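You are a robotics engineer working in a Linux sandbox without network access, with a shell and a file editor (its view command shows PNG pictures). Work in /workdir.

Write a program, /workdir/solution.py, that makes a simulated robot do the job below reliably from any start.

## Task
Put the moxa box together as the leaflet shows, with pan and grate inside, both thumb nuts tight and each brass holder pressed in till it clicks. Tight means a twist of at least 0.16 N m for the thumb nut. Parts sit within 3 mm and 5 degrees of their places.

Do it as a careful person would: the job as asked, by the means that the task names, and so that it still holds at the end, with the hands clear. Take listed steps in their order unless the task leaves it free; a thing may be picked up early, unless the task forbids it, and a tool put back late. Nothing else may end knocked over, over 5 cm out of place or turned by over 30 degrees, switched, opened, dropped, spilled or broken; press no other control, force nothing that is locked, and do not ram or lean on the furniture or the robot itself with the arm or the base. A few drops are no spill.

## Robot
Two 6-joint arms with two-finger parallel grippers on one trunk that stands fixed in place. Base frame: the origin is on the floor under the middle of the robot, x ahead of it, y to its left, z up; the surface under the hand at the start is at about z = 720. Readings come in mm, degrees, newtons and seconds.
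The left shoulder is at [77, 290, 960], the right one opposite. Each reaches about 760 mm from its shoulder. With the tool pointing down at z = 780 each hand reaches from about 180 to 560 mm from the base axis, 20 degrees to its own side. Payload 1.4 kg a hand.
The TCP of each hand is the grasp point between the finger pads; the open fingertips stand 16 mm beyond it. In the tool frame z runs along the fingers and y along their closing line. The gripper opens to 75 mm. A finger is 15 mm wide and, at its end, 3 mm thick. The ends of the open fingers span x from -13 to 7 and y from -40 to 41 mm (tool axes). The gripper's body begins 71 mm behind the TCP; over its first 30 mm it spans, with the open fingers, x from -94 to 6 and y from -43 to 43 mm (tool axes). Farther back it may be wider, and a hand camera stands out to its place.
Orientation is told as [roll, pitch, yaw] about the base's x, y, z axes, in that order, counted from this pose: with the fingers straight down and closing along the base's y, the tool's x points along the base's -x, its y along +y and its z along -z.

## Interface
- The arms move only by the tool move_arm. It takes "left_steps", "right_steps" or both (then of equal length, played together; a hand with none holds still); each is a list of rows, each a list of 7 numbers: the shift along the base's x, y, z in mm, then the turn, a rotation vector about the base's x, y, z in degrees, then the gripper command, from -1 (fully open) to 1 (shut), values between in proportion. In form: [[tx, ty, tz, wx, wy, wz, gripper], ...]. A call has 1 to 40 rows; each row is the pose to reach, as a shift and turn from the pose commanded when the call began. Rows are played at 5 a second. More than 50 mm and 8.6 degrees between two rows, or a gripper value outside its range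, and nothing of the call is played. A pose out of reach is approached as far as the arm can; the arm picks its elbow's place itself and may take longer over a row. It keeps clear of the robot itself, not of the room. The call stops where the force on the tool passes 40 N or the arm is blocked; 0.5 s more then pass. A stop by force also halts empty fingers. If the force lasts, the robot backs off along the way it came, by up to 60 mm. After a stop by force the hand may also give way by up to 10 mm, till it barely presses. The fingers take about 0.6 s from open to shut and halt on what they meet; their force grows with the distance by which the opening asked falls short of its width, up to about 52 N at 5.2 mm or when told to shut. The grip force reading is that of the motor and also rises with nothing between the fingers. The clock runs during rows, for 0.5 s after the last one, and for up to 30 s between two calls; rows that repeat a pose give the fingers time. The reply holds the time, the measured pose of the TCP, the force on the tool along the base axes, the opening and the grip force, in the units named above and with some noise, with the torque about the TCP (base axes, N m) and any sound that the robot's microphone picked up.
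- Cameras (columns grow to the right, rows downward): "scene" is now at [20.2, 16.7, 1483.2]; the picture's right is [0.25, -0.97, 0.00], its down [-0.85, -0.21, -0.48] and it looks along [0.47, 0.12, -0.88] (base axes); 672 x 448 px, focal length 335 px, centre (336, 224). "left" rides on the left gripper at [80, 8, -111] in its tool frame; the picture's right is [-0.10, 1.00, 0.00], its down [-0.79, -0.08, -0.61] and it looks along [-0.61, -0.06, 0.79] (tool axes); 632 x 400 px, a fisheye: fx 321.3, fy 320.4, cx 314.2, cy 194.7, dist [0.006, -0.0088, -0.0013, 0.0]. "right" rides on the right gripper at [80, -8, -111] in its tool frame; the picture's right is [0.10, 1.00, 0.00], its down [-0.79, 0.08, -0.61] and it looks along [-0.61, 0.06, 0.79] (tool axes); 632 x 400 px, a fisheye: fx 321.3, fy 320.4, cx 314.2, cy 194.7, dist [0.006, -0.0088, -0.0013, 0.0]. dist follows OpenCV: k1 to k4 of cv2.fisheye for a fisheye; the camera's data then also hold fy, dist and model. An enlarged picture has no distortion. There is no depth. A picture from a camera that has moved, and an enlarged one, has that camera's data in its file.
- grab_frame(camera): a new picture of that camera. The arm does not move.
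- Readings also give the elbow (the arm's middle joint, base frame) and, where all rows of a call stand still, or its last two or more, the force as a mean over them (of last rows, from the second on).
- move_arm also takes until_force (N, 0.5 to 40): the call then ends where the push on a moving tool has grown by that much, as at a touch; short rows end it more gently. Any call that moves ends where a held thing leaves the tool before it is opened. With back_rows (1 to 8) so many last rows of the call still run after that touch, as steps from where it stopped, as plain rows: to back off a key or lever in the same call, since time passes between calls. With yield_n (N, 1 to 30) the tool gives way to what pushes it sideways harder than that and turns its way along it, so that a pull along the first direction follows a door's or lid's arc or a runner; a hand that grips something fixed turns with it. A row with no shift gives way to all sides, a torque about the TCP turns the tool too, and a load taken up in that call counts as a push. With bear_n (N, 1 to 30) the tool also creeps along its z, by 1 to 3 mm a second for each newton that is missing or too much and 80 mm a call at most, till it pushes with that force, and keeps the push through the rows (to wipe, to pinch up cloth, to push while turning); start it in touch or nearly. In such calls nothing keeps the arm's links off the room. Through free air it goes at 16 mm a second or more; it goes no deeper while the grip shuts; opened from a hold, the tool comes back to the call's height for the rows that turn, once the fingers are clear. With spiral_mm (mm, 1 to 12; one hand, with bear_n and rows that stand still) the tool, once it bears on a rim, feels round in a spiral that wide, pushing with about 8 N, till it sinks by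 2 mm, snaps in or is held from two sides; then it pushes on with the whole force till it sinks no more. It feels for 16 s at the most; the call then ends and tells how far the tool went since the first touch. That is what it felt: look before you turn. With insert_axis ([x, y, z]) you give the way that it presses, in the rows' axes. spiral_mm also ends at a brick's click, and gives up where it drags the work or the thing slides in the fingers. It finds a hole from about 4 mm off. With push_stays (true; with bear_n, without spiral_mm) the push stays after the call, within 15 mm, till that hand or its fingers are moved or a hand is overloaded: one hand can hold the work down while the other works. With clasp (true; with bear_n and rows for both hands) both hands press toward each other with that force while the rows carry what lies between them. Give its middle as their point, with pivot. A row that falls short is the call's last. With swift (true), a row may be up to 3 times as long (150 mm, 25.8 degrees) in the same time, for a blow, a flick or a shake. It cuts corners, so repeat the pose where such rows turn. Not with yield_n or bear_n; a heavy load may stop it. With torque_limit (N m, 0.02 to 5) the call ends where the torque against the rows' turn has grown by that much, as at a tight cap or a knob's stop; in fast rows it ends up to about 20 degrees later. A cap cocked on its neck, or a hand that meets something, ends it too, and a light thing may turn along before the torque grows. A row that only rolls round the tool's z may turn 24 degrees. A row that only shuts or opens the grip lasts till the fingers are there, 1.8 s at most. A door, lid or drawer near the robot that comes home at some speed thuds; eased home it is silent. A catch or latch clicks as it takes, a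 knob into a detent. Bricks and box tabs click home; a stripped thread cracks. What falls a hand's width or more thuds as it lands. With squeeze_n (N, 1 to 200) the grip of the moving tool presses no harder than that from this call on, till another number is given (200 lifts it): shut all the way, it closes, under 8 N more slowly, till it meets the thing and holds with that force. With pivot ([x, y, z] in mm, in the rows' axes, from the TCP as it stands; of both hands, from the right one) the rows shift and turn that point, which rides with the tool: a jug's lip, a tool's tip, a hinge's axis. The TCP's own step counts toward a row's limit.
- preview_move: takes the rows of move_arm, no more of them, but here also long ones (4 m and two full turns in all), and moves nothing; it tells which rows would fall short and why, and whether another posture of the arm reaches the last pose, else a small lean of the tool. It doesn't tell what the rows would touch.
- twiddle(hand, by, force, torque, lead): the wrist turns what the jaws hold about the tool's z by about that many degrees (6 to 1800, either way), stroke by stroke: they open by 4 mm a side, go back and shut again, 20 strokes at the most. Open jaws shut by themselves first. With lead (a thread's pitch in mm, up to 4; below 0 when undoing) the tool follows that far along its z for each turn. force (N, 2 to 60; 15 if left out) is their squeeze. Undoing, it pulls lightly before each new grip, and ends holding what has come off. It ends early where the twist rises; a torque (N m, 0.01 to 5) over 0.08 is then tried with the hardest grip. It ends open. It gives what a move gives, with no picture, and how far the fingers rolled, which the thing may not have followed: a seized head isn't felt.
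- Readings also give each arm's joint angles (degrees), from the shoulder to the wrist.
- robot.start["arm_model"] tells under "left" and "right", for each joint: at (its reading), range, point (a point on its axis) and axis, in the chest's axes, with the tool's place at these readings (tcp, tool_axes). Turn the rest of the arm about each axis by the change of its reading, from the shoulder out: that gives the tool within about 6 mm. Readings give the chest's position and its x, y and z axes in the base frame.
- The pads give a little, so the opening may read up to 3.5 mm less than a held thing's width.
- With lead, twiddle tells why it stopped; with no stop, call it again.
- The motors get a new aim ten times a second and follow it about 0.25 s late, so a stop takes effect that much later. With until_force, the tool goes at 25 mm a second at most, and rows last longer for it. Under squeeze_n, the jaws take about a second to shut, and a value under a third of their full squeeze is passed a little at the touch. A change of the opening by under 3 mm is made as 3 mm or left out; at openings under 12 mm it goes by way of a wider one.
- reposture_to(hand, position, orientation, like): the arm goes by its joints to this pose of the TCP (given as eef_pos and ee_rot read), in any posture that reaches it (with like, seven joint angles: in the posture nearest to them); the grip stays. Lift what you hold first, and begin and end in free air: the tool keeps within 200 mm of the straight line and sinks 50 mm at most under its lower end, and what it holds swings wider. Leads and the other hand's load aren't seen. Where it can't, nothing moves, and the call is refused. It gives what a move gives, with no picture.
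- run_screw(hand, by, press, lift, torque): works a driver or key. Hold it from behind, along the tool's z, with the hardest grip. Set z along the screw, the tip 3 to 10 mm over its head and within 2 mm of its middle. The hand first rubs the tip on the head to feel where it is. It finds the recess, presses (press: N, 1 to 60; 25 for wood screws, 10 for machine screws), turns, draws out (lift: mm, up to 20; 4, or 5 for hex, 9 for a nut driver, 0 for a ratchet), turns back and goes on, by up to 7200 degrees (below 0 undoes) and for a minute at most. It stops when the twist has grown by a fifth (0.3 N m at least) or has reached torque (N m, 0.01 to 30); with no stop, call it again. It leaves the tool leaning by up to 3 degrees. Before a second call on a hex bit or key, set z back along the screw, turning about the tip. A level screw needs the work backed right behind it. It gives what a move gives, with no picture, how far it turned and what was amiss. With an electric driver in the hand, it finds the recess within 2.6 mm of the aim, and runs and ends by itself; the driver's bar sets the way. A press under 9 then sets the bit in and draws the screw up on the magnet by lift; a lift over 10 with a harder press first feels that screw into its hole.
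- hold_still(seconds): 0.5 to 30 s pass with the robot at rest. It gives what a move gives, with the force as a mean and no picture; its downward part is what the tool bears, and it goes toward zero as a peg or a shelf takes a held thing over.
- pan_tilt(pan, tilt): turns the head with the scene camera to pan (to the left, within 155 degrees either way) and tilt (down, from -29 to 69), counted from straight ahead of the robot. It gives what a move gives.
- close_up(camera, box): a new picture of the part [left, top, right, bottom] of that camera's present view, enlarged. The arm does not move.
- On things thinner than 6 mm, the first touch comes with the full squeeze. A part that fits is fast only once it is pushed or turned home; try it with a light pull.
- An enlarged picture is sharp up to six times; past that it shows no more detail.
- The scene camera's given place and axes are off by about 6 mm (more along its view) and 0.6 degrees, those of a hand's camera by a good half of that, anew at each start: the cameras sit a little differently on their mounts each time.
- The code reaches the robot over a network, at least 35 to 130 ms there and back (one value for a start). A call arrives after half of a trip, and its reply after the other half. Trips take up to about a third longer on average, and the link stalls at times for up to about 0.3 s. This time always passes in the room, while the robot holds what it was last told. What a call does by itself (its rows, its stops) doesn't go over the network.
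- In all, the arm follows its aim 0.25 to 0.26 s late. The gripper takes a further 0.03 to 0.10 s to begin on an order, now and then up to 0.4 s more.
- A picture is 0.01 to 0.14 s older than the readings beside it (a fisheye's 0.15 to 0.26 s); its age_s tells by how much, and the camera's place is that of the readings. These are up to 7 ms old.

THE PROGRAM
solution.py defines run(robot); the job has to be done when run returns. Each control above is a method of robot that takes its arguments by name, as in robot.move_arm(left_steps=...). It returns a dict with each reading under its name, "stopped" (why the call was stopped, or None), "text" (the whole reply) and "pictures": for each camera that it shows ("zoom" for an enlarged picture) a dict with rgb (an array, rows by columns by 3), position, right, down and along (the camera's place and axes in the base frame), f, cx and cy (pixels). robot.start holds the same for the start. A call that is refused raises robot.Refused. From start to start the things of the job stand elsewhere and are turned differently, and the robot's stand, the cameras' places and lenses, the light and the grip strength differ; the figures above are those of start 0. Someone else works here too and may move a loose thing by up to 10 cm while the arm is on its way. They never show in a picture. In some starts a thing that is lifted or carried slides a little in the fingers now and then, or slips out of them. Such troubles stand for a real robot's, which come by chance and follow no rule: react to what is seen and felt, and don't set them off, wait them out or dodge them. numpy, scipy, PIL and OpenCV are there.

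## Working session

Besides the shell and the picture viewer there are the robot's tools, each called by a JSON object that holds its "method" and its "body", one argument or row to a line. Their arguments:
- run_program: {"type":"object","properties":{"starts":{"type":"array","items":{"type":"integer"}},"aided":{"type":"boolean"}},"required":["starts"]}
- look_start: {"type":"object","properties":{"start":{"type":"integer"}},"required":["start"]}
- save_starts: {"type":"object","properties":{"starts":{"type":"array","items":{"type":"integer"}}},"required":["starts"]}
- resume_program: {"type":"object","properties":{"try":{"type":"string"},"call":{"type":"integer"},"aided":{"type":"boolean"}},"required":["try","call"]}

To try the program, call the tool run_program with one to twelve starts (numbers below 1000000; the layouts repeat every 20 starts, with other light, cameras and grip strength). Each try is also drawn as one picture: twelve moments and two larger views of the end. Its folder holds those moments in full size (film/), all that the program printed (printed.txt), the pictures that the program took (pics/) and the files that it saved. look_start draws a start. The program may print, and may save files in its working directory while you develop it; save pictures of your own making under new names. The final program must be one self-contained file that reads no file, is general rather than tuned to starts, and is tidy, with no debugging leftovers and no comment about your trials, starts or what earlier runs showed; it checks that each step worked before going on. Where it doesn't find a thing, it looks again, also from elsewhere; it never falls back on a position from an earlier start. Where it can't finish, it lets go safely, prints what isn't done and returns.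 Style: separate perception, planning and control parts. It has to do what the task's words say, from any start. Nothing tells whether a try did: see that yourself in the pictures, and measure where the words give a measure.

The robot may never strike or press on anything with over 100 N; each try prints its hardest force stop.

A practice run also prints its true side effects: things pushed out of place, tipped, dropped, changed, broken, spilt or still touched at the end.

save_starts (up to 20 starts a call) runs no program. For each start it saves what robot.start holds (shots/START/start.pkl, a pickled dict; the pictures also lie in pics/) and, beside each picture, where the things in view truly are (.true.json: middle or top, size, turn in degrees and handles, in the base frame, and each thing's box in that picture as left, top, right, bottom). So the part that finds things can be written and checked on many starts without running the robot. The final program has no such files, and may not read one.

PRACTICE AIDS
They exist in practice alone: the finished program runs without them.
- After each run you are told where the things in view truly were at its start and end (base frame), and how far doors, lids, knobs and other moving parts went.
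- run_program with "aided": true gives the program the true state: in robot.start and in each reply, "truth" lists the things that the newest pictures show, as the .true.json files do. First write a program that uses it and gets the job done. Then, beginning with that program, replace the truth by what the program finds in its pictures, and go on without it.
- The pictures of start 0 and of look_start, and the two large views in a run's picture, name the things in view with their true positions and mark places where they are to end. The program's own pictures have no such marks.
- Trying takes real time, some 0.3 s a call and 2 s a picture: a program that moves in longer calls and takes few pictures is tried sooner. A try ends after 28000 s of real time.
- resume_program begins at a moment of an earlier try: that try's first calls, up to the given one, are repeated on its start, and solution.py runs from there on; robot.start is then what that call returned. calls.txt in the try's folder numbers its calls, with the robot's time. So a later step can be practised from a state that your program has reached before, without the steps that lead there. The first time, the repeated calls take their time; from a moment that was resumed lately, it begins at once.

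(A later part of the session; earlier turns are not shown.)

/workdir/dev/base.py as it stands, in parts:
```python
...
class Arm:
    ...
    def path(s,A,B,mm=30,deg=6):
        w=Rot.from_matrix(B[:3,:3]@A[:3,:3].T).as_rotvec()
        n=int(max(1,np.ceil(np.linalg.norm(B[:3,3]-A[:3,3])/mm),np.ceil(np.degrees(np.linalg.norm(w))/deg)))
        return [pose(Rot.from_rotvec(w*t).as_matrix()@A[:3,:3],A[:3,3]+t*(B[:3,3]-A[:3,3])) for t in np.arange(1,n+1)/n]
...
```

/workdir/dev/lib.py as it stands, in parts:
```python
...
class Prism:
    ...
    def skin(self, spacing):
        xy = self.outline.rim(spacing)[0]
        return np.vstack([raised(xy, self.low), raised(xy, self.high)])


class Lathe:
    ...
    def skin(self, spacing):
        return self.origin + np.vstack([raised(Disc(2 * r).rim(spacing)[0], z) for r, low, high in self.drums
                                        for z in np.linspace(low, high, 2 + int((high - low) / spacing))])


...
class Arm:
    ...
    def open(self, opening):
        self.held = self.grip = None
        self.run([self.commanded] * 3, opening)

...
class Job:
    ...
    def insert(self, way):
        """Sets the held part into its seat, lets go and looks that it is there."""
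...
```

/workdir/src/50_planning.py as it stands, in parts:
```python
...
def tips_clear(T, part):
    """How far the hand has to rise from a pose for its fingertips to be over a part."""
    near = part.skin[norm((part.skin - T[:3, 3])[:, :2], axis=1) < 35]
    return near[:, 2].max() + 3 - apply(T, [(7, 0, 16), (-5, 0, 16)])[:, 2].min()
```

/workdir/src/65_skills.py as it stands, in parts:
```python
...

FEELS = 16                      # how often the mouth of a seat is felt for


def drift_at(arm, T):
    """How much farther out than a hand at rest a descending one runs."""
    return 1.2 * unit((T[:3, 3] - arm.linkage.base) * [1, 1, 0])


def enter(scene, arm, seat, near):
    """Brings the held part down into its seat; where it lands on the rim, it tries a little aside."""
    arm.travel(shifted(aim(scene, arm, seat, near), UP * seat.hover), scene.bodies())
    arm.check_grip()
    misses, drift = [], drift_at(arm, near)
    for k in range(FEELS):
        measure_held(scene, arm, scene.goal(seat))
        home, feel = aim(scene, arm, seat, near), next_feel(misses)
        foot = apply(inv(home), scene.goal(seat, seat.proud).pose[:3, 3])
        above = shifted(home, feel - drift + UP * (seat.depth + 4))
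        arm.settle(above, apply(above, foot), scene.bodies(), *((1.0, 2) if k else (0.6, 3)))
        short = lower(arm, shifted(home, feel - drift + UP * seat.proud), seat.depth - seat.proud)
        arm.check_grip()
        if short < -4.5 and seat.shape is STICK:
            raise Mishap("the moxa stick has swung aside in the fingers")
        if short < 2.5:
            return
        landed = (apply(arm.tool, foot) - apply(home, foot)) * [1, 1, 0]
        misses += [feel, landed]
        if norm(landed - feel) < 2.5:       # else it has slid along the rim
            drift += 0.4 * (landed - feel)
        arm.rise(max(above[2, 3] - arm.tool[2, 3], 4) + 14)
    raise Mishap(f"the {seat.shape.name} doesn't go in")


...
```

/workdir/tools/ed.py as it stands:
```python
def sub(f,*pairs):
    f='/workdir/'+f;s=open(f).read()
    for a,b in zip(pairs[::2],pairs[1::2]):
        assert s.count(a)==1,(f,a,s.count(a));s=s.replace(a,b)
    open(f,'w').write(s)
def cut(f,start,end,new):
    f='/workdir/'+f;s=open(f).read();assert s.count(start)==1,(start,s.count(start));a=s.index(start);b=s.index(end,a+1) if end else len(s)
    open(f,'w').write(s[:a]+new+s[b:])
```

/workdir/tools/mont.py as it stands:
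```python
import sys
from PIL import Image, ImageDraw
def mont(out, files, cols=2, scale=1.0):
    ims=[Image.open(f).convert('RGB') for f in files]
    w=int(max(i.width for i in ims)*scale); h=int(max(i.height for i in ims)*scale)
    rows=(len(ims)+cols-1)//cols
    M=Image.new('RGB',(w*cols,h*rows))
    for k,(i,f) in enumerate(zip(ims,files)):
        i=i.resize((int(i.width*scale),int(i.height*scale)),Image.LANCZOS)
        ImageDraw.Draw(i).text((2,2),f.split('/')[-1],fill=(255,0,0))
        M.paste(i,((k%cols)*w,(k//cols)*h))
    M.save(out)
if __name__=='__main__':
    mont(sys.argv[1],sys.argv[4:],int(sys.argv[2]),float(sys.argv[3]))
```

View /workdir/runs/049_start407/film.png

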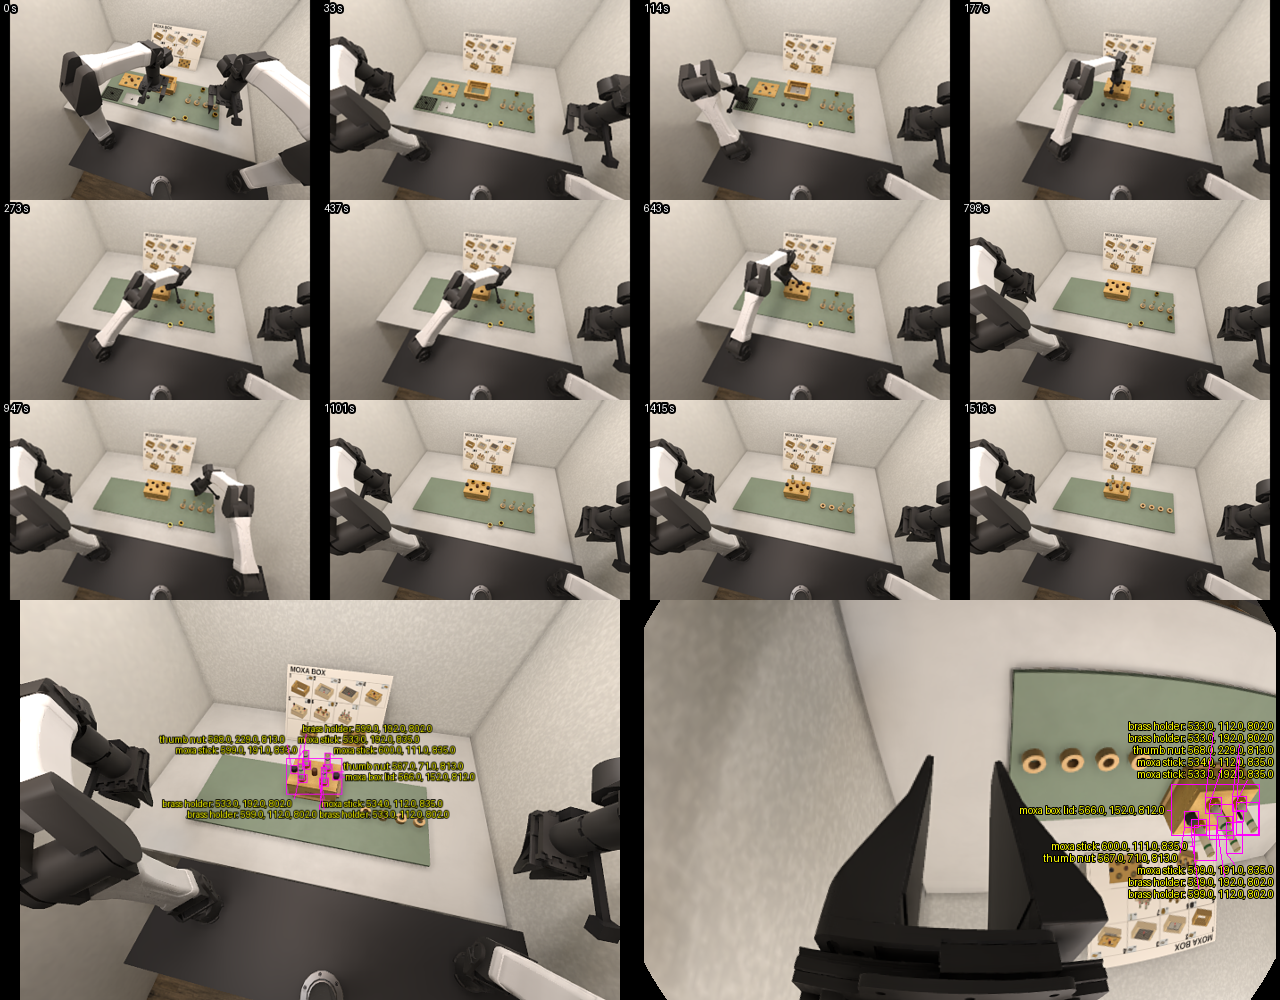

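```bash
cd /workdir/dev; cat x2.py; python3 x2.py 038 | cut -c1-42; python3 x2.py 037 | cut -c1-42; awk -F'[][ ]' '$2>=98 && $2<=112' ../runs/046_start320/printed.txt | cut -c1-170;  awk '$1>=100 && $1<=112' ../runs/046_start320/calls.log | grep -v "^#" | cut -c1-150
```

```text
"""lid offset after each seat, from the head's tiles"""
import glob,sys
from util import *
import harness as H
sys.path.insert(0,'/workdir/tools');from pic import pics
for d in sorted(glob.glob('/workdir/runs/'+sys.argv[1]+'*')):
    out=[];m=pics(d.split('/')[-1])
    for i in range(2,13):
        ck=glob.glob(d+f'/ck_*_{i}.pkl')
        if not ck: continue
        job,n,_=H.U(open(ck[0],'rb')).load();sc=job.scene
        c=min((k for k in m if k>n and m[k].endswith('scene.png')),default=None);vs=[]
        if c is None: continue
        while m.get(c+1,'').endswith('zoom.png'): c+=1;vs.append(job.head.placed(View(loadpic(m[c]))))
        b=sc.seats[2].part
        if not vs: continue
        ft=fit_body(vs[:7],b,sc.bodies(b),spreads([2,2,.02],[.02,.02,1]),3,4)
        o=apply(inv(sc.box.pose),b.at(ft.pose).middle)[:2];out.append(f'{i}:{o[0]:4.1f},{o[1]:4.1f}')
    print(d.split('_')[-1][5:].rjust(3),' '.join(out))
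300 2: 0.7, 1.3 3:-1.7, 2.0 4:-2.2, 2.3 5:
301 2: 0.8, 1.2 3:-1.5, 1.4 4:-1.6, 2.0 5:
302 2:-0.1, 1.0 3:-1.4, 1.3 4:-2.1, 2.0 5:
305 2: 1.1, 0.3 3:-1.6, 1.4 4:-1.7, 2.0 5:
307 2:-0.3,-0.6 3:-1.4, 1.4 4:-2.0, 2.2 5:
308 2:-0.3, 0.9 3:-2.0, 1.0 4:-1.4, 1.1 5:
309 2:-1.0, 1.2 3:-1.4, 1.5 4:-2.0, 2.2 5:
311 2:-0.4, 0.3 3:-1.4, 1.4 4:-1.9, 2.2 5:
313 2: 0.8, 0.4 3:-2.0, 1.0 4:-2.2, 1.3 5:
315 2: 0.1, 0.2 3:-1.7, 1.2 4:-1.5, 1.8 5:
317 2:-0.4,-0.2 3:-1.9,-0.2 4:-1.8, 0.6 5:
318 2:-1.4, 0.8 3:-1.4, 1.4 4:-2.1, 2.2 5:
132 2:-1.0, 0.7 3:-1.4, 0.1 4:-1.2, 0.5 5:
204 2: 0.7,-0.3 3: 1.0, 0.7 4: 0.3, 1.7 5:
206 2:-1.1, 1.4 3: 0.1, 0.1 4: 0.1, 0.1 5:
210 2:-1.4, 0.3 3:-1.4, 0.6 4:-1.5, 0.7 5:
 34 2: 0.0,-0.1 3:-1.6, 1.0 4:-1.8, 1.6 5:
 43 2:-1.4, 1.3 3:-0.6, 1.7 4:-0.7, 1.8 5:
[101 t138] pose True rest [-0.3 -0.   0.2] [ 0.13  0.02 -0.1 ]
[101 t138] held lid OK m0.85 n386 moved [-0.6 -0.   1.7] [-0.2  0.2 -0.1] err[ 0.1  0.  -0.2] tilt 0.5/0 yaw -90.4/-90.0
[101 t138] held lid OK m0.86 n386 moved [-0.  0.  0.] [-0.  0. -0.] err[ 0.1  0.  -0.2] tilt 0.5/0 yaw -90.4/-90.0
[104 t148] settle [-0.9  0.1 -0.8] [0.3 0.  0. ] lag [ 0.1  0.3 -0.   0.3 -0.3 -0.3]
[107 t153] lower short 0.6 [-1.2 -1.3]
[111 t157] pose True rest [-0.3 -0.9 -0.5] [ 0.13  0.04 -0.14]
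[111 t157] seated lid OK m0.90 n264 moved [0.  0.3 0.2] [ 0.  -0.1 -0. ] err[ 0.  -0.7  0.2] tilt 0.1/0 yaw -90.0/-90.0
[112 t162] FILLED lid
[112 t162] CHECKPOINT 2
100 t137.8 left 14 {} [566.8, 149.0, 871.2] [-1.8, -25.6, 2.7] F [-0.8, -0.1, -1.5] M [0.0, 0.01, -0.01] w 20.8 51.7 
101 grab_frame {'camera': 'left'}
102 t141.4 left 13 {} [565.6, 148.5, 854.0] [-1.0, -25.9, 2.6] F [0.2, 0.3, -1.2] M [0.0, -0.01, -0.02] w 20.8 52.2 
103 t144.6 left 13 {} [564.1, 147.7, 850.7] [-1.0, -25.4, 2.8] F [-0.5, -0.4, -1.2] M [0.02, 0.03, 0.0] w 20.8 52.1 
104 t147.8 left 13 {} [565.5, 148.1, 854.2] [-1.7, -25.4, 3.1] F [1.9, -1.2, -1.8] M [0.0, 0.04, -0.02] w 20.8 52.0 
105 t149.6 left 6 {} [565.0, 149.5, 843.6] [-1.7, -25.3, 3.3] F [-2.2, 0.2, -1.8] M [0.0, 0.01, -0.01] w 20.8 51.6 
106 t151.3 left 6 {} [564.8, 149.8, 831.3] [-1.8, -25.5, 3.3] F [0.6, -0.1, -0.4] M [0.01, 0.0, 0.01] w 20.8 52.0 
107 t152.7 left 4 {} [565.6, 149.2, 828.0] [-1.8, -25.6, 3.3] F [2.1, -1.9, 0.6] M [0.17, 0.08, 0.02] w 20.8 52.2 
108 t153.7 left 2 {} [565.1, 149.4, 827.6] [-1.6, -25.5, 3.0] F [-0.7, -0.3, -0.7] M [0.05, -0.05, 0.0] w 20.8 52.2 
109 t154.8 left 3 {} [565.1, 149.4, 827.7] [-1.6, -25.6, 3.0] F [0.0, -0.2, -0.2] M [-0.02, 0.0, 0.05] w 30.0 0.1 
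110 t157.4 left 10 {} [564.1, 149.8, 873.1] [-1.5, -25.2, 3.0] F [-3.1, 0.8, -1.8] M [0.02, -0.02, 0.01] w 30.0 0.2 
111 grab_frame {'camera': 'left'}
112 t162.2 left 20 {} [227.1, 482.0, 1032.2] [0.6, -9.8, 22.6] F [0.3, -1.0, 0.8] M [0.01, -0.02, -0.02] w 30.0 0.0 
```

{"method": "resume_program", "body": {
  "try": "046_start320",
  "call": 112,
  "aided": true
}}

```text
start 320: the program ran to its end; ended at 973 s after 512 calls; force stops 0; side effects: none; picture: runs/050_start320/film.png
truly, at the start (base frame, mm): ash pan middle [388.0, 340.0, 743.0], turned -90.0 degrees; ember grate middle [393.0, 500.0, 743.0], turned -90.0 degrees; moxa box lid middle [543.0, 400.0, 752.0], turned -90.0 degrees; moxa stick middle [478.0, -55.0, 779.0], turned -90.0 degrees; moxa stick middle [478.0, -118.0, 779.0], turned -90.0 degrees; moxa stick middle [478.0, -181.0, 779.0], turned -90.0 degrees; moxa stick middle [478.0, -244.0, 779.0], turned -90.0 degrees; thumb nut middle [419.0, 130.0, 743.0], turned -149.0 degrees; thumb nut middle [319.0, 183.0, 732.0], turned 91.0 degrees; brass holder middle [591.0, -44.0, 750.0], turned -35.0 degrees; brass holder middle [458.0, 60.0, 750.0], turned -62.0 degrees; brass holder middle [299.0, -14.0, 734.0], turned -72.0 degrees; brass holder middle [358.0, -338.0, 736.0], turned 113.0 degrees; moxa box work board middle [488.0, 150.0, 736.0], turned -90.0 degrees; moxa box middle [568.0, 150.0, 775.0], turned -90.0 degrees
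truly, at the end (base frame, mm): ash pan middle [567.0, 150.0, 751.0], turned -90.0 degrees; ember grate middle [567.0, 151.0, 771.0], turned -90.0 degrees; moxa box lid middle [567.0, 152.0, 812.0], turned -90.0 degrees; moxa stick middle [478.0, -55.0, 779.0], turned -90.0 degrees; moxa stick middle [478.0, -118.0, 779.0], turned -90.0 degrees; moxa stick middle [478.0, -181.0, 779.0], turned -90.0 degrees; moxa stick middle [478.0, -244.0, 779.0], turned -90.0 degrees; thumb nut middle [567.0, 71.0, 813.0], turned 177.0 degrees; thumb nut middle [568.0, 229.0, 813.0], turned -42.0 degrees; brass holder middle [591.0, -44.0, 750.0], turned -35.0 degrees; brass holder middle [599.0, 112.0, 802.0], turned -38.0 degrees; brass holder middle [299.0, -14.0, 734.0], turned -72.0 degrees; brass holder middle [358.0, -338.0, 736.0], turned 113.0 degrees
. 813.] t0 box [ -1.   0. 775.] t0 yaw -90.0
[404 t959] LID [-1.7  2.1] -0.28 m0.67 lid [ -1.   2. 812.] t0 yaw -90.0 nut [ -1. -79. 813.] t0 nut [  0.  79. 813.] t0 box [ -1.   0. 775.] t0 yaw -90.0
[405 t963] LID [-1.7  2. ] -0.28 m0.67 lid [ -1.   2. 812.] t0 yaw -90.0 nut [ -1. -79. 813.] t0 nut [  0.  79. 813.] t0 box [ -1.   0. 775.] t0 yaw -90.0
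[406 t965] LID [-1.7  2.1] -0.27 m0.67 lid [ -1.   2. 812.] t0 yaw -90.0 nut [ -1. -79. 813.] t0 nut [  0.  79. 813.] t0 box [ -1.   0. 775.] t0 yaw -90.0
[407 t968] LID [-1.6  2.1] -0.29 m0.72 lid [ -1.   2. 812.] t0 yaw -90.0 nut [ -1. -79. 813.] t0 nut [  0.  79. 813.] t0 box [ -1.   0. 775.] t0 yaw -90.0
[407 t968] press True 0.0
[408 t968] pose True rest [ 0.4 -1.1  0.2] [ 0.06  0.26 -0.04]
[409 t968] seated brass holder OK m0.73 n119 moved [-0.5 -0.3  0.5] [ 0.   0.1 -0. ] err[ 1.5 -2.   0.5] tilt 0.1/0 yaw -90.1/-38.0
[410 t973] FILLED brass holder
[410 t973] CHECKPOINT 5
[410 t973] RESULT [1, 1, 1, 1, 1, 1, 0, 0, 0, 0, 0, 0, 0]
------------------------------------------------------------------------------------------------------------------------------------------------------------------------------------------------------------------------------------------------------------------------------------------------------------------------------------------------------------------------------------------------------------------------------------------------------------------------------------------------------------------------------------------------------------------------------------------------------------------------------------------------------------------------------------------------------------------------------------------------------------------------------------------------------------------------------------------------------------------------------------------------------------------------------------------------------------------------------------------------------------------------------------------------------------------------------------------------------------------------------------------------------------------------------------------------------------------------------------------------------------------------------------------------------------------------------------------------------------------------------------------------------------------------------------------------------------------------------------------------------------------------------------------------------------
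```

```bash
cd /workdir; cat tools/pic.py; ls runs/049_start400 | head; sed -n 40,70p runs/049_start400/calls.txt | cut -c1-140; cat src/45_inspect.py
```

```text
"""pic.py RUNDIR CALL... : picture files of these calls"""
import sys,glob,os
def pics(run):
    calls=[int(l.split()[0]) for l in open(f'/workdir/runs/{run}/calls.txt') if l.split()[-1] in ('grab_frame','close_up')]
    fs=sorted(glob.glob(f'/workdir/runs/{run}/pics/*.png'),key=lambda f:int(os.path.basename(f).split('_')[0]))
    fs=[f for f in fs if int(os.path.basename(f).split('_')[0])>0]
    assert len(fs)==len(calls),(len(fs),len(calls))
    return dict(zip(calls,fs))
if __name__=='__main__':
    m=pics(sys.argv[1]);print(*[m[int(c)] for c in sys.argv[2:]])
calls.txt
film
film.png
pics
printed.txt
solution.py
40 38.0 s move_arm
41 38.0 s grab_frame
42 38.1 s close_up
43 38.2 s close_up
44 38.2 s close_up
45 38.3 s close_up
46 43.9 s move_arm
47 43.9 s grab_frame
48 44.2 s close_up
49 45.4 s move_arm
50 46.6 s move_arm
51 49.3 s move_arm
52 52.4 s move_arm
53 52.5 s grab_frame
54 52.5 s close_up
55 52.6 s close_up
56 52.6 s close_up
57 52.7 s close_up
58 54.5 s close_up
59 60.2 s move_arm
60 60.3 s grab_frame
61 63.7 s move_arm
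62 65.4 s move_arm
63 66.7 s move_arm
64 69.3 s move_arm
65 73.3 s move_arm
66 73.4 s grab_frame
67 77.2 s move_arm
68 78.9 s move_arm
69 80.7 s move_arm
70 81.6 s move_arm


# ======================================================================================
# Perception: a close look with a hand's camera
# ======================================================================================

def close_views(camera, whole, *bodies):
    """The view that shows some bodies best: an enlarged one where they are small enough."""
    points = np.vstack([body.skin for body in bodies])
    fits = np.ptp(whole.project(points), axis=0).max() < 0.6 * whole.size[1]
    return [camera.zoom(whole, points, 3)] if fits else [whole]


def wrong_end(view, nut):
    """Whether a nut's hole shows at the end that is taken for its top, or is missing at the other."""
    facing = unit(view.eye - nut.middle) @ nut.axis
    grid = np.stack(np.meshgrid(*[np.arange(-7, 7.1, 0.5)] * 2), -1)
    face = apply(nut.pose, np.dstack([grid, np.full(grid.shape[:2], NUT.height * (facing > 0))]))
    bright, r = cv2.GaussianBlur(view.sample(view.tones, view.project(face))[..., 0], (0, 0), 2), norm(grid, axis=-1)
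    holed = bright[r < 4].min() < 0.6 * np.median(bright[(r > 4.5) & (r < 7)])
    return abs(facing) > 0.3 and holed == (facing > 0)


def find_again(scene, camera, whole, body):
    """A loose part as it shows from close by, or None where it isn't about where it was."""
    views, others = close_views(camera, whole, body), scene.bodies(body)

    def fitted(guess):
        shaky = 5 if guess.shape in PLATES and guess.tilt > 0.03 else 0.3
        return fit_body(views, guess, others, resting_doubt(guess, 3) + spreads([0, 0, 0.8], [shaky, shaky, 0]), 5)

    fits = [fitted(body)]
    if not scene.stand_of(body):
        fits.append(fitted(identify(scene, views, [body], body)[1]))
        rivals = [] if body.shape in PLATES else guesses(scene, body.shape, whole.eye,
                                                         apply(body.pose, mark_of(body.shape)), None, body)
        fits += [fitted(identify(scene, views, rivals, body)[1])] if rivals else []
    fit = max(zip((0.02, 0.04, 0), fits), key=lambda pair: pair[0] + merit(pair[1]))[1]
    least = SURE if body.shape in PLATES and not scene.deceptions(body) else 0.45     # a shifted plate half fits
    if fit.match < least or fit.count < 20 or not scene.has_room(body.at(fit.pose), body):
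        return None
    if body.shape is NUT and wrong_end(views[0], body.at(fit.pose)):
        fit = fitted(body.at(fit.pose).flipped)
    return body.at(fit.pose)


def see_seated(scene, camera, whole, seat):
    """The part in or at a seat as it shows, or None."""
    body = scene.goal(seat, seat.proud)
    fit = fit_body(close_views(camera, whole, body), body, scene.bodies(seat.part), spreads([1, 1, 3], 1.5), 6)
    return body.at(fit.pose) if fit.match > 0.4 and fit.count > 15 else None


def fit_held(scene, arm, views, slip, sunk):
    """Fits the part in a hand; it has sunk by so much, and may have slid by about so many mm and degrees."""
    part, R = arm.load.at(shifted(arm.load.pose, -UP * sunk)), arm.tool[:3, :3]
    pads = np.eye(6)
    pads[:3, :3] = pads[3:, 3:] = R
    pads[:3, 3:] = np.cross(R.T, part.middle - apply(arm.tool, (0, 0, 9))).T
    doubt = pads @ spreads([slip, 0.4, slip], [0.7, 2 * slip, 0.7]) @ pads.T
    doubt[3:, 3:] += np.outer(part.axis, part.axis) * rad(slip) ** 2
    return fit_body(views, part, scene.bodies(), doubt, 2.5 * slip + 0.03 * part.shape.radius, 4)


def see_held(scene, arm, views, slips):
    """The part in a hand as it shows, or None; it is sought farther off for as long as it isn't clearly seen."""
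    fits = []
    for slip, sunk in slips:
        if not any(fit.match > SURE for fit in fits):
            fit = fit_held(scene, arm, views, slip, sunk)
            fits += [fit] if fit.match > (SURE if sunk else 0.4) and fit.count > 12 else []
    return arm.held.at(max(fits, key=lambda fit: fit.match).pose) if fits else None
```

```bash
cd /workdir; for s in 404 407; do python3 - $s <<'E'
import sys
L=[l.split() for l in open(f'/workdir/runs/049_start{sys.argv[1]}/calls.txt')]
k=''.join(l[-1][0] for l in L)
import re
print(sys.argv[1],[(L[m.end()-7][0],L[m.end()-7][1]) for m in re.finditer('ccmgcmmmmgc',k)])
E
done; python3 tools/mont.py v/m.png 3 0.66 $(python3 tools/pic.py 049_start400 41 42 43 48 53 60)
```

```text
404 [('356', '819.8')]
407 [('432', '997.1')]
```

View /workdir/v/m.png

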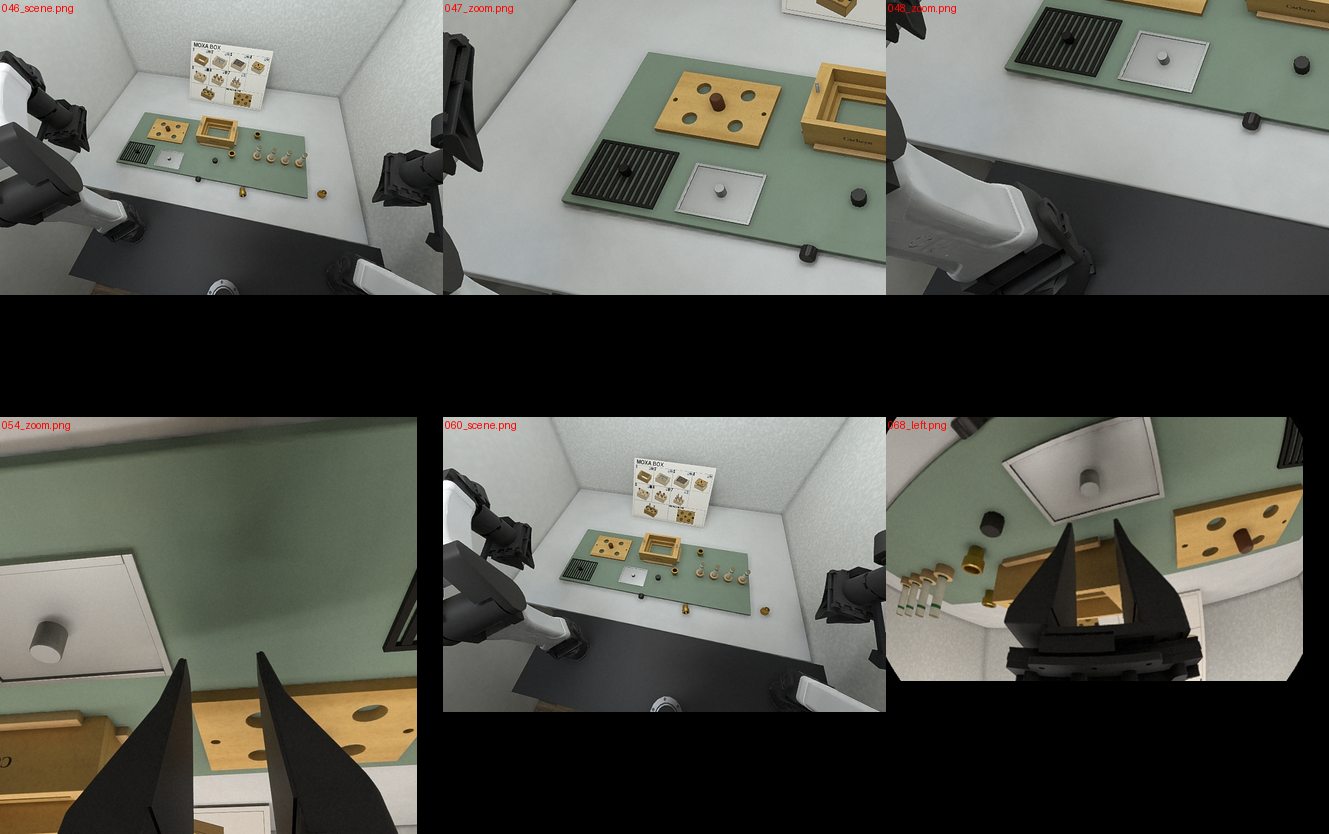

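```bash
cd /workdir; sed -n 346,368p runs/049_start404/calls.txt | awk '{printf "%s:%s ",$1,substr($NF,1,1)}'; echo; sed -n 422,444p runs/049_start407/calls.txt | awk '{printf "%s:%s ",$1,substr($NF,1,1)}'; python3 tools/mont.py v/m.png 3 0.66 $(python3 tools/pic.py 049_start404 352 356 361) $(python3 tools/pic.py 049_start407 428 432 437)
```

```text
346:r 347:g 348:c 349:c 350:c 351:c 352:c 353:c 354:m 355:g 356:c 357:m 358:m 359:m 360:m 361:g 362:c 363:c 364:c 365:c 366:c 367:c 368:c 
422:c 423:c 424:c 425:c 426:c 427:c 428:c 429:c 430:m 431:g 432:c 433:m 434:m 435:m 436:m 437:g 438:c 439:c 440:c 441:c 442:c 443:c 444:c 
```

View /workdir/v/m.png

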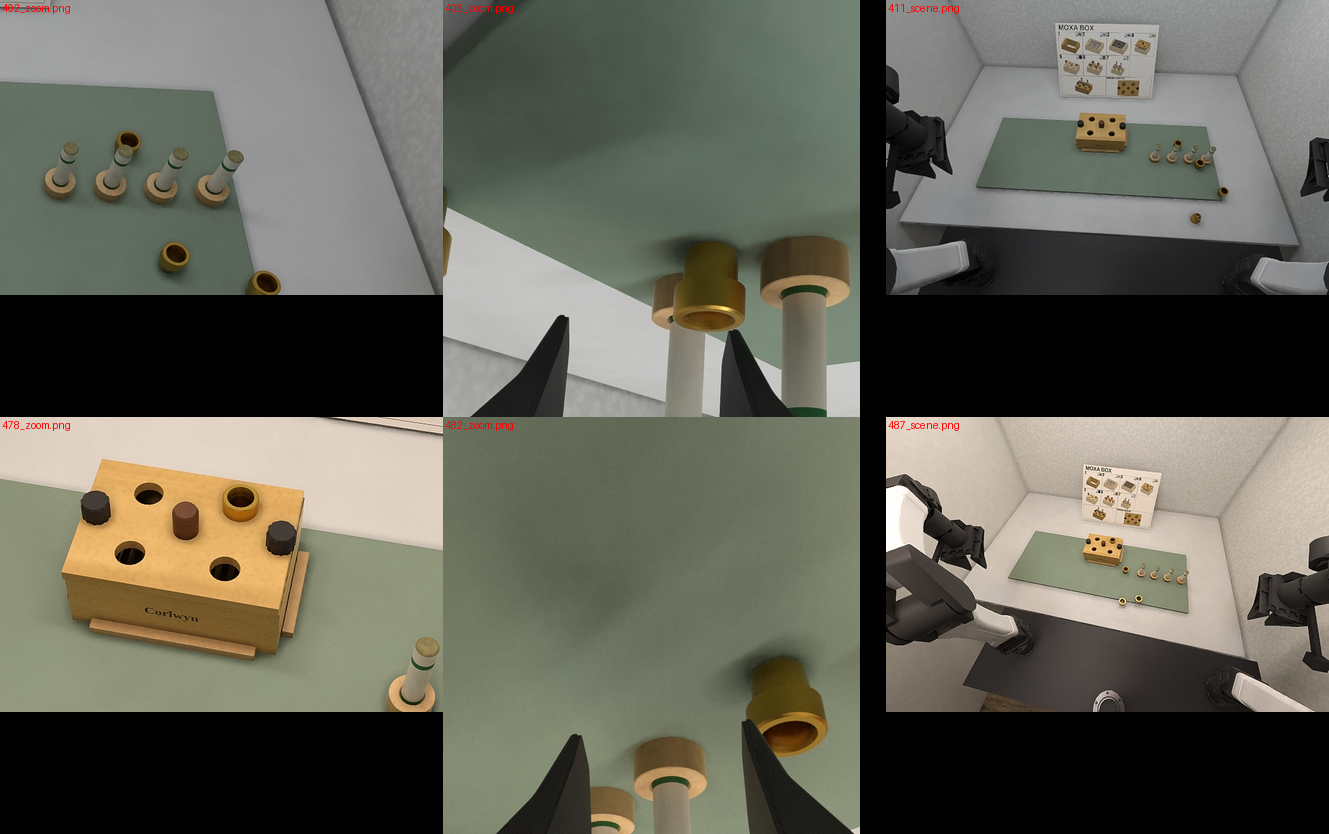

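```bash
cd /workdir; python3 - <<'E'
import sys; sys.path.insert(0,'tools')
from ed import sub
sub('src/65_skills.py','''FEELS = 16                      # how often the mouth of a seat is felt for
''','''FEELS = 16                                  # how often the mouth of a seat is felt for
LID_CREEP = np.array([-0.5, 0.8, 0.0])      # how the lid wanders within its play while the nuts are run down
''','''    misses, drift = [], drift_at(arm, near)
''','''    misses, drift = [], drift_at(arm, near) + LID_CREEP * (seat.shape is LID)
''')
sub('src/50_planning.py','near[:, 2].max() + 3','near[:, 2].max(initial=part.skin[:, 2].min()) + 3')
E
cat src/30_fit.py src/35_calibration.py
```

```text
# ======================================================================================
# Perception: pictures, and fitting solids to their edges
# ======================================================================================

TONES = np.array([[0.2, 1.2, 0.0], [0.2, -1.2, 0.8], [0.2, 0.0, -0.8]], np.float32)   # brightness, two hues


class View:
    """A picture with its lens, and the pose (right, down, along) that its camera is taken to have."""

    def __init__(self, picture):
        self.rgb = np.asarray(picture["rgb"], np.float32)
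        self.size = np.array(self.rgb.shape[1::-1])
        self.focal = np.array([picture["f"], picture.get("fy", picture["f"])], float)
        self.centre = np.array([picture["cx"], picture["cy"]]) - 0.5
        self.fisheye = picture.get("model") == "fisheye"
        self.bend = np.r_[1.0, picture["dist"]][::-1] if self.fisheye else None
        axes = np.c_[picture["right"], picture["down"], picture["along"]]
        self.given = pose(Rotation.from_matrix(axes).as_matrix(), picture["position"])
        self.pose = self.given
        self.hidden = np.zeros(self.rgb.shape[:2], np.uint8)
        self.tones = cv2.GaussianBlur(self.rgb @ TONES, (0, 0), 0.7)

    @property
    def eye(self):
        return self.pose[:3, 3]

    def project(self, points):
        p = (np.asarray(points, float) - self.eye) @ self.pose[:3, :3]
        if not self.fisheye:
            return self.centre + self.focal * p[..., :2] / np.maximum(p[..., 2:], 1.0)
        off_axis = np.arctan2(norm(p[..., :2], axis=-1, keepdims=True), p[..., 2:]).clip(0, 1.5)
        return self.centre + self.focal * unit(p[..., :2]) * off_axis * np.polyval(self.bend, off_axis ** 2)

    def across(self, points, along):
        """The direction in the picture that is square to each edge."""
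        return unit(self.project(points + 0.1 * along) - self.project(points))[:, ::-1] * [1, -1]

    def rays(self, pixels):
        p = (np.asarray(pixels, float) - self.centre) / self.focal
        if not self.fisheye:
            return unit(np.concatenate([p, np.ones_like(p[..., :1])], -1)) @ self.pose[:3, :3].T
        bent = off_axis = norm(p, axis=-1, keepdims=True)
        for _ in range(3):
            off_axis = bent / np.polyval(self.bend, off_axis ** 2)
        return np.concatenate([unit(p) * np.sin(off_axis), np.cos(off_axis)], -1) @ self.pose[:3, :3].T

    def on_level(self, pixels, z):
        """Where the rays of these pixels meet a level plane."""
        rays = self.rays(pixels)
        return self.eye + rays * (z - self.eye[2]) / np.minimum(rays[..., 2:], -1e-3)

    def scale(self, point):
        """Pixels to a millimetre at a point."""
        return self.focal[0] / norm(point - self.eye)

    def shows(self, pixels, border=3):
        inside = np.all((pixels >= border) & (pixels < self.size - 1 - border), axis=-1)
        column, row = np.moveaxis(np.clip(np.rint(pixels), 0, self.size - 1).astype(int), -1, 0)
        return inside & (self.hidden[row, column] == 0)

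    def hide(self, points):
        """Marks the outline round these points as covered by the robot."""
        pixels = self.project(points).clip(-5000, 5000).astype(np.int32)
        cv2.fillConvexPoly(self.hidden, cv2.convexHull(pixels), 1)

    def sample(self, image, pixels):
        flat = pixels.astype(np.float32).reshape(len(pixels), -1, 2)
        values = cv2.remap(image, flat, None, cv2.INTER_LINEAR, borderMode=cv2.BORDER_REPLICATE)
        return values.reshape(*pixels.shape[:-1], *image.shape[2:])


def expected_edges(view, bodies, others, spacing=7.0):
    """The edges that some bodies should show in a view: points, directions, steps in tone, gloss, trust."""
    found = [(np.zeros((0, 3)), np.zeros((0, 3)))]
    for body in bodies:
        eye = apply(inv(body.pose), view.eye)
        step = min(spacing / view.scale(body.middle), body.shape.reach / 6)
        found += [(apply(body.pose, points), along @ body.pose[:3, :3].T) for solid in body.shape.solids
                  if solid.sharp for points, along in solid.edges(eye, step)]
    points, along = stacked(found)
    pixels, across = view.project(points), view.across(points, along)
    keep = np.flatnonzero(view.shows(pixels + 2 * across) & view.shows(pixels - 2 * across))
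    if not len(keep):
        return points[keep], along[keep], np.zeros((0, 3)), np.zeros(0), np.zeros(0)
    everything = [*bodies, *others]
    depth = cast(everything, view.eye, unit(points[keep] - view.eye), len(bodies))[0]
    keep = keep[depth > norm(points[keep] - view.eye, axis=1) - 0.7]
    beside = view.rays(np.vstack([pixels[keep] + s * across[keep] for s in (-1.3, 1.3)]))
    _, looks, index = cast(everything, view.eye, beside, len(bodies))
    looks, index = looks.reshape(2, -1, 4), index.reshape(2, -1)
    contrast, gloss = (looks[1] - looks[0])[:, :3] @ TONES, looks[..., 3].max(0)
    clear = (norm(contrast, axis=1) > 9) | ((gloss > 0) & (index[0] != index[1]))
    clear &= index.min(0) >= 0
    faint = (looks[..., 3].min(0) > 0) | (looks[..., :3].max((0, 2)) < 70) & bodies[0].shape.round
    trust = np.where(faint & (index[0] == index[1]), 0.2, 1.0)
    return points[keep[clear]], along[keep[clear]], contrast[clear], gloss[clear], trust[clear]


class Edges:
    """Expected edges, and the steps in a picture that lie within some pixels of each."""

    def __init__(self, view, search, points, along, contrast, gloss=0.0, trust=1.0):
        self.view, self.points, self.trust = view, points, trust * np.ones(len(points))
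        self.pixels, self.across = view.project(points), view.across(points, along)
        self.offsets = self.strengths = np.zeros((0, 1))
        if len(points):
            self.find(contrast, gloss, search)

    def __len__(self):
        return len(self.points)

    def find(self, contrast, gloss, search):
        """Notes, across each edge, the few steps in the picture that are most like the one expected."""
        s = np.arange(-search - 1.5, search + 1.6, 0.5)
        path = self.pixels[:, None] + s[:, None] * self.across[:, None]
        along = self.across[:, None, ::-1] * [-1, 1]
        tones = sum(self.view.sample(self.view.tones, path + t * along) for t in (-1.2, 0, 1.2)) / 3
        steps, s = tones[:, 4:] - tones[:, :-4], s[2:-2]
        size = norm(steps, axis=2)
        likeness = np.einsum("nsk,nk->ns", steps, unit(contrast)) / np.maximum(size, 1e-6)
        likeness = np.maximum(likeness, np.reshape(gloss, (-1, 1)))
        before, here, after = size[:, :-2], size[:, 1:-1], size[:, 2:]
        peak = (here >= before) & (here > after) & self.view.shows(path[:, 3:-3], 2)
        wanted = np.clip(np.minimum(0.3 * norm(contrast, axis=1, keepdims=True), 0.16 * tones[:, 3:-3, 0]), 6, 20)
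        strength = peak * np.clip((here - 2) / wanted, 0, 1) ** 2 * np.clip((likeness[:, 1:-1] - 0.2) / 0.5, 0, 1)
        place = s[1:-1] + 0.25 * (after - before) / np.maximum(2 * here - before - after, 1e-6)
        best = np.argsort(-strength * (1 + here / 100), axis=1)[:, :5]
        self.offsets = np.take_along_axis(place, best, 1).clip(-999, 999)
        self.strengths = np.take_along_axis(strength, best, 1)

    def slopes(self, about):
        """How each edge moves across itself, in pixels, with a step of its body about a point."""
        by_shift = np.stack([((self.view.project(self.points + 0.1 * e) - self.pixels) * self.across).sum(1) * 10
                             for e in np.eye(3)], 1)
        return np.c_[by_shift, np.cross(self.points - about, by_shift)]

    def pull(self, moves, blur):
        """For edges moved by so much: how far off the picture's steps lie, and how much each counts."""
        gaps = self.offsets - moves[:, None]
        weights = self.strengths * np.exp(-0.5 * (gaps / blur) ** 2)
        total = weights.sum(1)
        return (weights * gaps).sum(1) / np.maximum(total, 1e-9), self.trust * total / (total + 0.15)

    def match(self, moves, blur):
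        """For edges moved by so much: how well the picture bears each out, from 0 to 1."""
        gaps = (self.offsets.T.astype(np.float32) - moves.T[..., None, :].astype(np.float32)) / blur
        return (self.strengths.T * np.exp(-0.5 * gaps ** 2)).max(-2).T


def spreads(shift, turn):
    """The covariance of a step with these spreads, in mm and degrees, along the base's axes."""
    return np.diag(np.r_[np.ones(3) * shift, np.ones(3) * rad(turn)] ** 2)


def first_step(edge_sets, slopes, doubt, so_far, reach):
    """The best of a grid of steps along the two directions in which doubt moves the edges most."""
    root = np.linalg.cholesky(doubt)
    _, sizes, ways = np.linalg.svd(np.vstack(slopes) @ root, full_matrices=False)
    ways = (root @ ways[:2].T) / sizes[:2] * np.sqrt(sum(map(len, slopes)) / 2)
    ticks = np.linspace(-reach, reach, 2 * min(int(reach / 1.5), 10) + 1)
    steps = ways @ np.reshape(np.meshgrid(ticks, ticks), (2, -1))
    blur = max(1.3, reach / 10)
    score = sum(e.trust @ e.match(J @ steps, blur) for e, J in zip(edge_sets, slopes))
    whole = steps + so_far[:, None]
    score = score / sum(e.trust.sum() for e in edge_sets) - 0.008 * (whole * np.linalg.solve(doubt, whole)).sum(0)
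    return steps[:, score.argmax()]


def solve_step(edge_sets, about, doubt, so_far, reach):
    """The step that brings edges onto their pictures, and the information that the pictures hold on it."""
    edge_sets = [e for e in edge_sets if len(e)]
    slopes = [e.slopes(about) for e in edge_sets]
    step, prior = np.zeros(6), inv(doubt)
    if reach > 4 and sum(map(len, slopes)) > 6:
        step = first_step(edge_sets, slopes, doubt, so_far, reach)
    for width in np.geomspace(max(1.5, reach / 4), max(0.9, reach / 12), 10):
        information, gradient = np.zeros((6, 6)), np.zeros(6)
        for edges, J in zip(edge_sets, slopes):
            gaps, weights = edges.pull(J @ step, width)
            weights = weights / (0.35 * width) ** 2 / (1 + weights.sum() / 40)
            information += J.T @ (J * weights[:, None])
            gradient += J.T @ (weights * gaps)
        step += np.linalg.solve(information + prior, gradient - prior @ (step + so_far))
    return step, information


@dataclass
class Fit:
    pose: np.ndarray
    information: np.ndarray     # on a step about the point that the fit turned round
    match: float                # the share of the expected edges that the pictures show
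    count: float


def mean_match(edge_sets, step, about, blur):
    count = sum(e.trust.sum() for e in edge_sets)
    return sum(e.trust @ e.match(e.slopes(about) @ step, blur) for e in edge_sets if len(e)) / max(count, 1), count


def fit_body(views, body, others, doubt, search, rounds=3):
    """Fits a body's pose to views; doubt is the covariance of its pose, search how far to look in mm."""
    T, about = body.pose, body.middle
    scale = max(view.scale(about) for view in views)
    for reach in np.geomspace(max(search * scale, 3.0), 3.0, rounds):
        edge_sets = [Edges(view, reach, *expected_edges(view, [body.at(T)], others)) for view in views]
        step, information = solve_step(edge_sets, about, doubt, step_between(body.pose, T, about), reach)
        T = moved(T, step, about)
    return Fit(T, information, *mean_match(edge_sets, step, about, max(1.0, 0.4 * scale)))


def unlikeness(rgb, looks):
    """How far colours are from finishes; brightness counts little, since it changes with light and shade."""
    r, g, b = (np.log(rgb + 12) - np.log(looks[:, :3] + 12)).T
    return np.sqrt(((r + g + b) / 2.1) ** 2 + ((r - b) / 0.25) ** 2 + ((g - (r + b) / 2) / 0.1) ** 2)


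def filling(view, body, others):
    """The share of a body's outline in which the picture's colours are more its own than those behind it."""
    corners = view.project(body.skin)
    pixels = np.stack(np.meshgrid(*np.linspace(corners.min(0), corners.max(0), 30).T), -1).reshape(-1, 2)
    pixels = pixels[view.shows(pixels)]
    _, own, index = cast([body, *others], view.eye, view.rays(pixels), 1)
    pixels, own = pixels[index == 0], own[index == 0]
    behind = cast(others, view.eye, view.rays(pixels))[1]
    telling = unlikeness(own[:, :3], behind) > 0.7
    if telling.sum() < 10:
        return 0.5
    rgb = view.sample(cv2.blur(view.rgb, (3, 3)), pixels[telling])
    return np.mean(unlikeness(rgb, own[telling]) < unlikeness(rgb, behind[telling]))


def fit_camera(views, expected, doubt, about):
    """Fits the common pose of views to the edges that are expected in each; doubt is its covariance."""
    first = views[0].pose
    search = 3 * np.sqrt(np.trace(doubt[3:, 3:]) / 3 + np.trace(doubt[:3, :3]) / 3 / norm(about - first[:3, 3]) ** 2)
    search = min(search, 0.14) * max(view.focal[0] for view in views)
    for reach in np.geomspace(max(search, 4.0), 3.0, 2 + int(search > 8) + int(search > 25)):
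        edge_sets = [Edges(view, reach, *expected(view)) for view in views]
        step, information = solve_step(edge_sets, about, doubt, step_between(views[0].pose, first, about), reach)
        for view in views:
            view.pose = inv(moved(np.eye(4), step, about)) @ view.pose
    return Fit(views[0].pose, information, *mean_match(edge_sets, step, about, 1.0))


# ======================================================================================
# Perception: where the hands and the cameras truly are
# ======================================================================================

class Calibration:
    """A Kalman filter for what lies between an arm's readings and the true poses of its tool and camera."""
    OFFSETS, SAG, BASE, MOUNT, REST = slice(0, 6), slice(6, 10), slice(10, 16), slice(16, 22), slice(22, 28)
    SPREADS = np.r_[rad([2.2] * 6 + [0.3] * 4), 8, 8, 6, rad([0.7, 0.7, 0.1]), 4, 3, 5, rad([0.3] * 3),
                    0.6, 0.6, 0.6, rad([0.2] * 3)]

    def __init__(self, linkage, mount):
        self.linkage, self.drawn_mount = linkage, mount
        self.state, self.covariance = np.zeros(len(self.SPREADS)), np.diag(self.SPREADS ** 2)
        self.last, self.unbase = None, np.eye(4)

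    def bend(self, q, x):
        return x[self.OFFSETS] + np.r_[0, x[self.SAG] * self.linkage.loads(q), 0]

    def tool(self, q, x=None):
        x = self.state if x is None else x
        T = moved(self.linkage.tool(q + self.bend(q, x)), x[self.BASE], self.linkage.base)
        return moved(T, x[self.REST], T[:3, 3])

    def mount(self, x=None):
        return moved(self.drawn_mount, (self.state if x is None else x)[self.MOUNT], self.drawn_mount[:3, 3])

    def joints(self, T):
        """The readings at which the tool truly has a pose, or None where it is out of reach."""
        x = self.state
        q = self.linkage.solve(self.unbase @ moved(T, -x[self.REST], T[:3, 3]))
        return None if q is None else q - self.bend(q - self.bend(q, x), x)

    def rough_joints(self, T):
        """The same to about a degree, but quicker."""
        q = self.linkage.solve(self.unbase @ T)
        return None if q is None else q - self.state[self.OFFSETS]

    def arrive(self, q):
        """What the model leaves unexplained holds only near the posture where it was seen."""
        kept = 0.0 if self.last is None else 0.95 * np.exp(-norm(q - self.last) / 0.8)
        self.last = q
        self.state[self.REST] *= kept
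        self.covariance[self.REST] *= kept
        self.covariance[:, self.REST] *= kept
        self.covariance[self.REST, self.REST] += np.diag((1 - kept ** 2) * self.SPREADS[self.REST] ** 2)

    def learn(self, views, camera_of, expected, about, slack=1.0):
        """Fits the views' pose to the expected edges; camera_of gives that pose for a state."""
        prior = camera_of(self.state)
        H = np.column_stack([step_between(prior, camera_of(self.state + nudge), about)
                             for nudge in np.diag(self.SPREADS / 100)]) / (self.SPREADS / 100)
        doubt = H @ self.covariance @ H.T + spreads(0.15, 0.04) * slack ** 2
        for view in views:
            view.pose = prior
        fit = fit_camera(views, expected, doubt, about)
        if fit.match < 0.5 or fit.count < 40:
            for view in views:
                view.pose = prior
            return False
        gain = self.covariance @ H.T @ inv(doubt)
        self.state = self.state + gain @ step_between(prior, fit.pose, about)
        self.covariance = self.covariance - gain @ (doubt - inv(fit.information + inv(doubt))) @ gain.T
        self.unbase = inv(moved(np.eye(4), self.state[self.BASE], self.linkage.base))
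        return True


class Camera:
    """Takes pictures, and gives each its true pose and the outline of what the robot covers."""

    def __init__(self, robot, name):
        self.robot, self.name = robot, name

    def frame(self):
        return self.placed(View(self.robot.grab_frame(camera=self.name)["pictures"][self.name]))

    def enlarge(self, whole, middle, size):
        size = np.minimum(size, whole.size)
        corner = np.clip(middle - size / 2, 0, whole.size - size)
        box = [int(v) for v in np.r_[corner, corner + size]]
        return self.placed(View(self.robot.close_up(camera=self.name, box=box)["pictures"]["zoom"]))

    def zoom(self, whole, points, most):
        """An enlarged picture, at most so many times, that holds these points."""
        pixels = whole.project(points)
        form = np.full(2, whole.size[0]) if whole.fisheye else whole.size
        share = max(1 / most, 1.25 * (np.ptp(pixels, axis=0) / form).max())
        return self.enlarge(whole, (pixels.min(0) + pixels.max(0)) / 2, form * min(share, (whole.size / form).min()))


class HandCamera(Camera):
    def __init__(self, robot, arm):
        super().__init__(robot, arm.side)
        self.arm, self.model = arm, arm.model

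    def placed(self, view):
        T, width = self.arm.tool, self.arm.width
        view.pose = T @ self.model.mount()
        view.hidden[:] = 0
        tip, root = FINGER_OUTLINE[1:], [*FINGER_OUTLINE[[0, 1, 8, 9]], (7, 25, -52), (7, 25, -71), (-88, 25, -48),
                                         (-60, 0, -48), (7, 0, -71)]
        for points, side in itertools.product((tip, root), (-1, 1)):
            view.hide(apply(T, np.vstack([finger(points + np.array(margin), width, side)
                                          for margin in ((0.3, 0.4, 0.4), (0, -0.4, 0))])))
        view.hide(apply(T, list(itertools.product((-94, 8), (-60, -20, 20, 60), (-57, -101)))))
        if view.fisheye:
            rows, columns = np.indices(view.hidden.shape)
            view.hidden[np.hypot(columns - view.centre[0], rows - view.centre[1]) > 1.04 * view.focal[0]] = 1
        return view

    def learn_mount(self, whole):
        """Finds how the camera sits on the hand, from the outlines of the empty fingers."""
        outlines = [finger(FINGER_OUTLINE, self.arm.width, side)[::side] for side in (-1, 1)]
        view = self.zoom(whole, apply(self.arm.tool, np.vstack(outlines)), 3)
        view.hidden[:] = 0
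        points, along = stacked(line(a, b, 1.2) for outline in outlines for a, b in zip(outline, outline[1:]))

        def expected(view):
            shown = view.shows(view.project(points))
            return points[shown], along[shown], np.tile([-50.0, 0, 0], (shown.sum(), 1))

        return self.model.learn([view], self.model.mount, expected, np.zeros(3))

    def learn_pose(self, views, scene, held=None):
        """Finds where the hand truly is, from the things in the views that stay put."""
        q = self.arm.joints
        self.model.arrive(q)
        landmarks = scene.fixtures + [part for part in scene.seated if part.shape is LID]
        others = scene.bodies(*landmarks) + ([held] if held else [])
        found = any(self.model.learn(views, lambda x: self.model.tool(q, x) @ self.model.mount(x),
                                     lambda view: expected_edges(view, landmarks, others, 9.0),
                                     self.arm.tool[:3, 3], slack) for slack in (1, 25))
        for view in views:
            self.placed(view)
        return found


class HeadCamera(Camera):
    def __init__(self, robot, arms):
        super().__init__(robot, "scene")
        self.arms, self.error = arms, np.eye(4)

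    def placed(self, view):
        view.pose = view.given @ self.error
        view.hidden[:] = 0
        ball = unit(np.array([p for p in itertools.product((-1, 0, 1), repeat=3) if any(p)], float))
        for arm in self.arms:
            joints = arm.linkage.frames(arm.joints)[0]
            for a, b in zip(joints[:4], joints[1:]):
                view.hide(np.vstack([a + 60 * ball, b + 60 * ball]))
            centres, radii = hand_balls(OPEN)
            view.hide(np.vstack(apply(arm.tool, centres[::2])[:, None] + (radii[::2, None, None] + 14) * ball))
        return view

    def tiles(self, whole, points):
        """Enlarged pictures that together hold these points."""
        pixels, size = whole.project(points).clip(0, whole.size), whole.size / 3
        low, high = pixels.min(0) + size / 2, pixels.max(0) - size / 2
        counts = 1 + np.ceil(np.maximum(high - low, 0) / (size - 4)).astype(int)
        columns, rows = map(np.linspace, low, high, counts)
        return [self.enlarge(whole, np.array(middle), size) for middle in itertools.product(columns, rows)]

    def learn_pose(self, scene):
        """Ties the camera to the scene's fixtures."""
        whole = self.frame()
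        views = [whole, *self.tiles(whole, scene.fixtures[0].skin)]
        others = scene.bodies(*scene.fixtures)
        for chosen, doubt in (([whole], spreads(8, 1)), (views[1:], spreads(3, 0.5))):
            fit = fit_camera(chosen, lambda view: expected_edges(view, scene.fixtures, others, 9.0), doubt,
                             scene.box.middle)
            self.error = inv(whole.given) @ fit.pose
            for view in views:
                self.placed(view)
        return fit.match > 0.45
```

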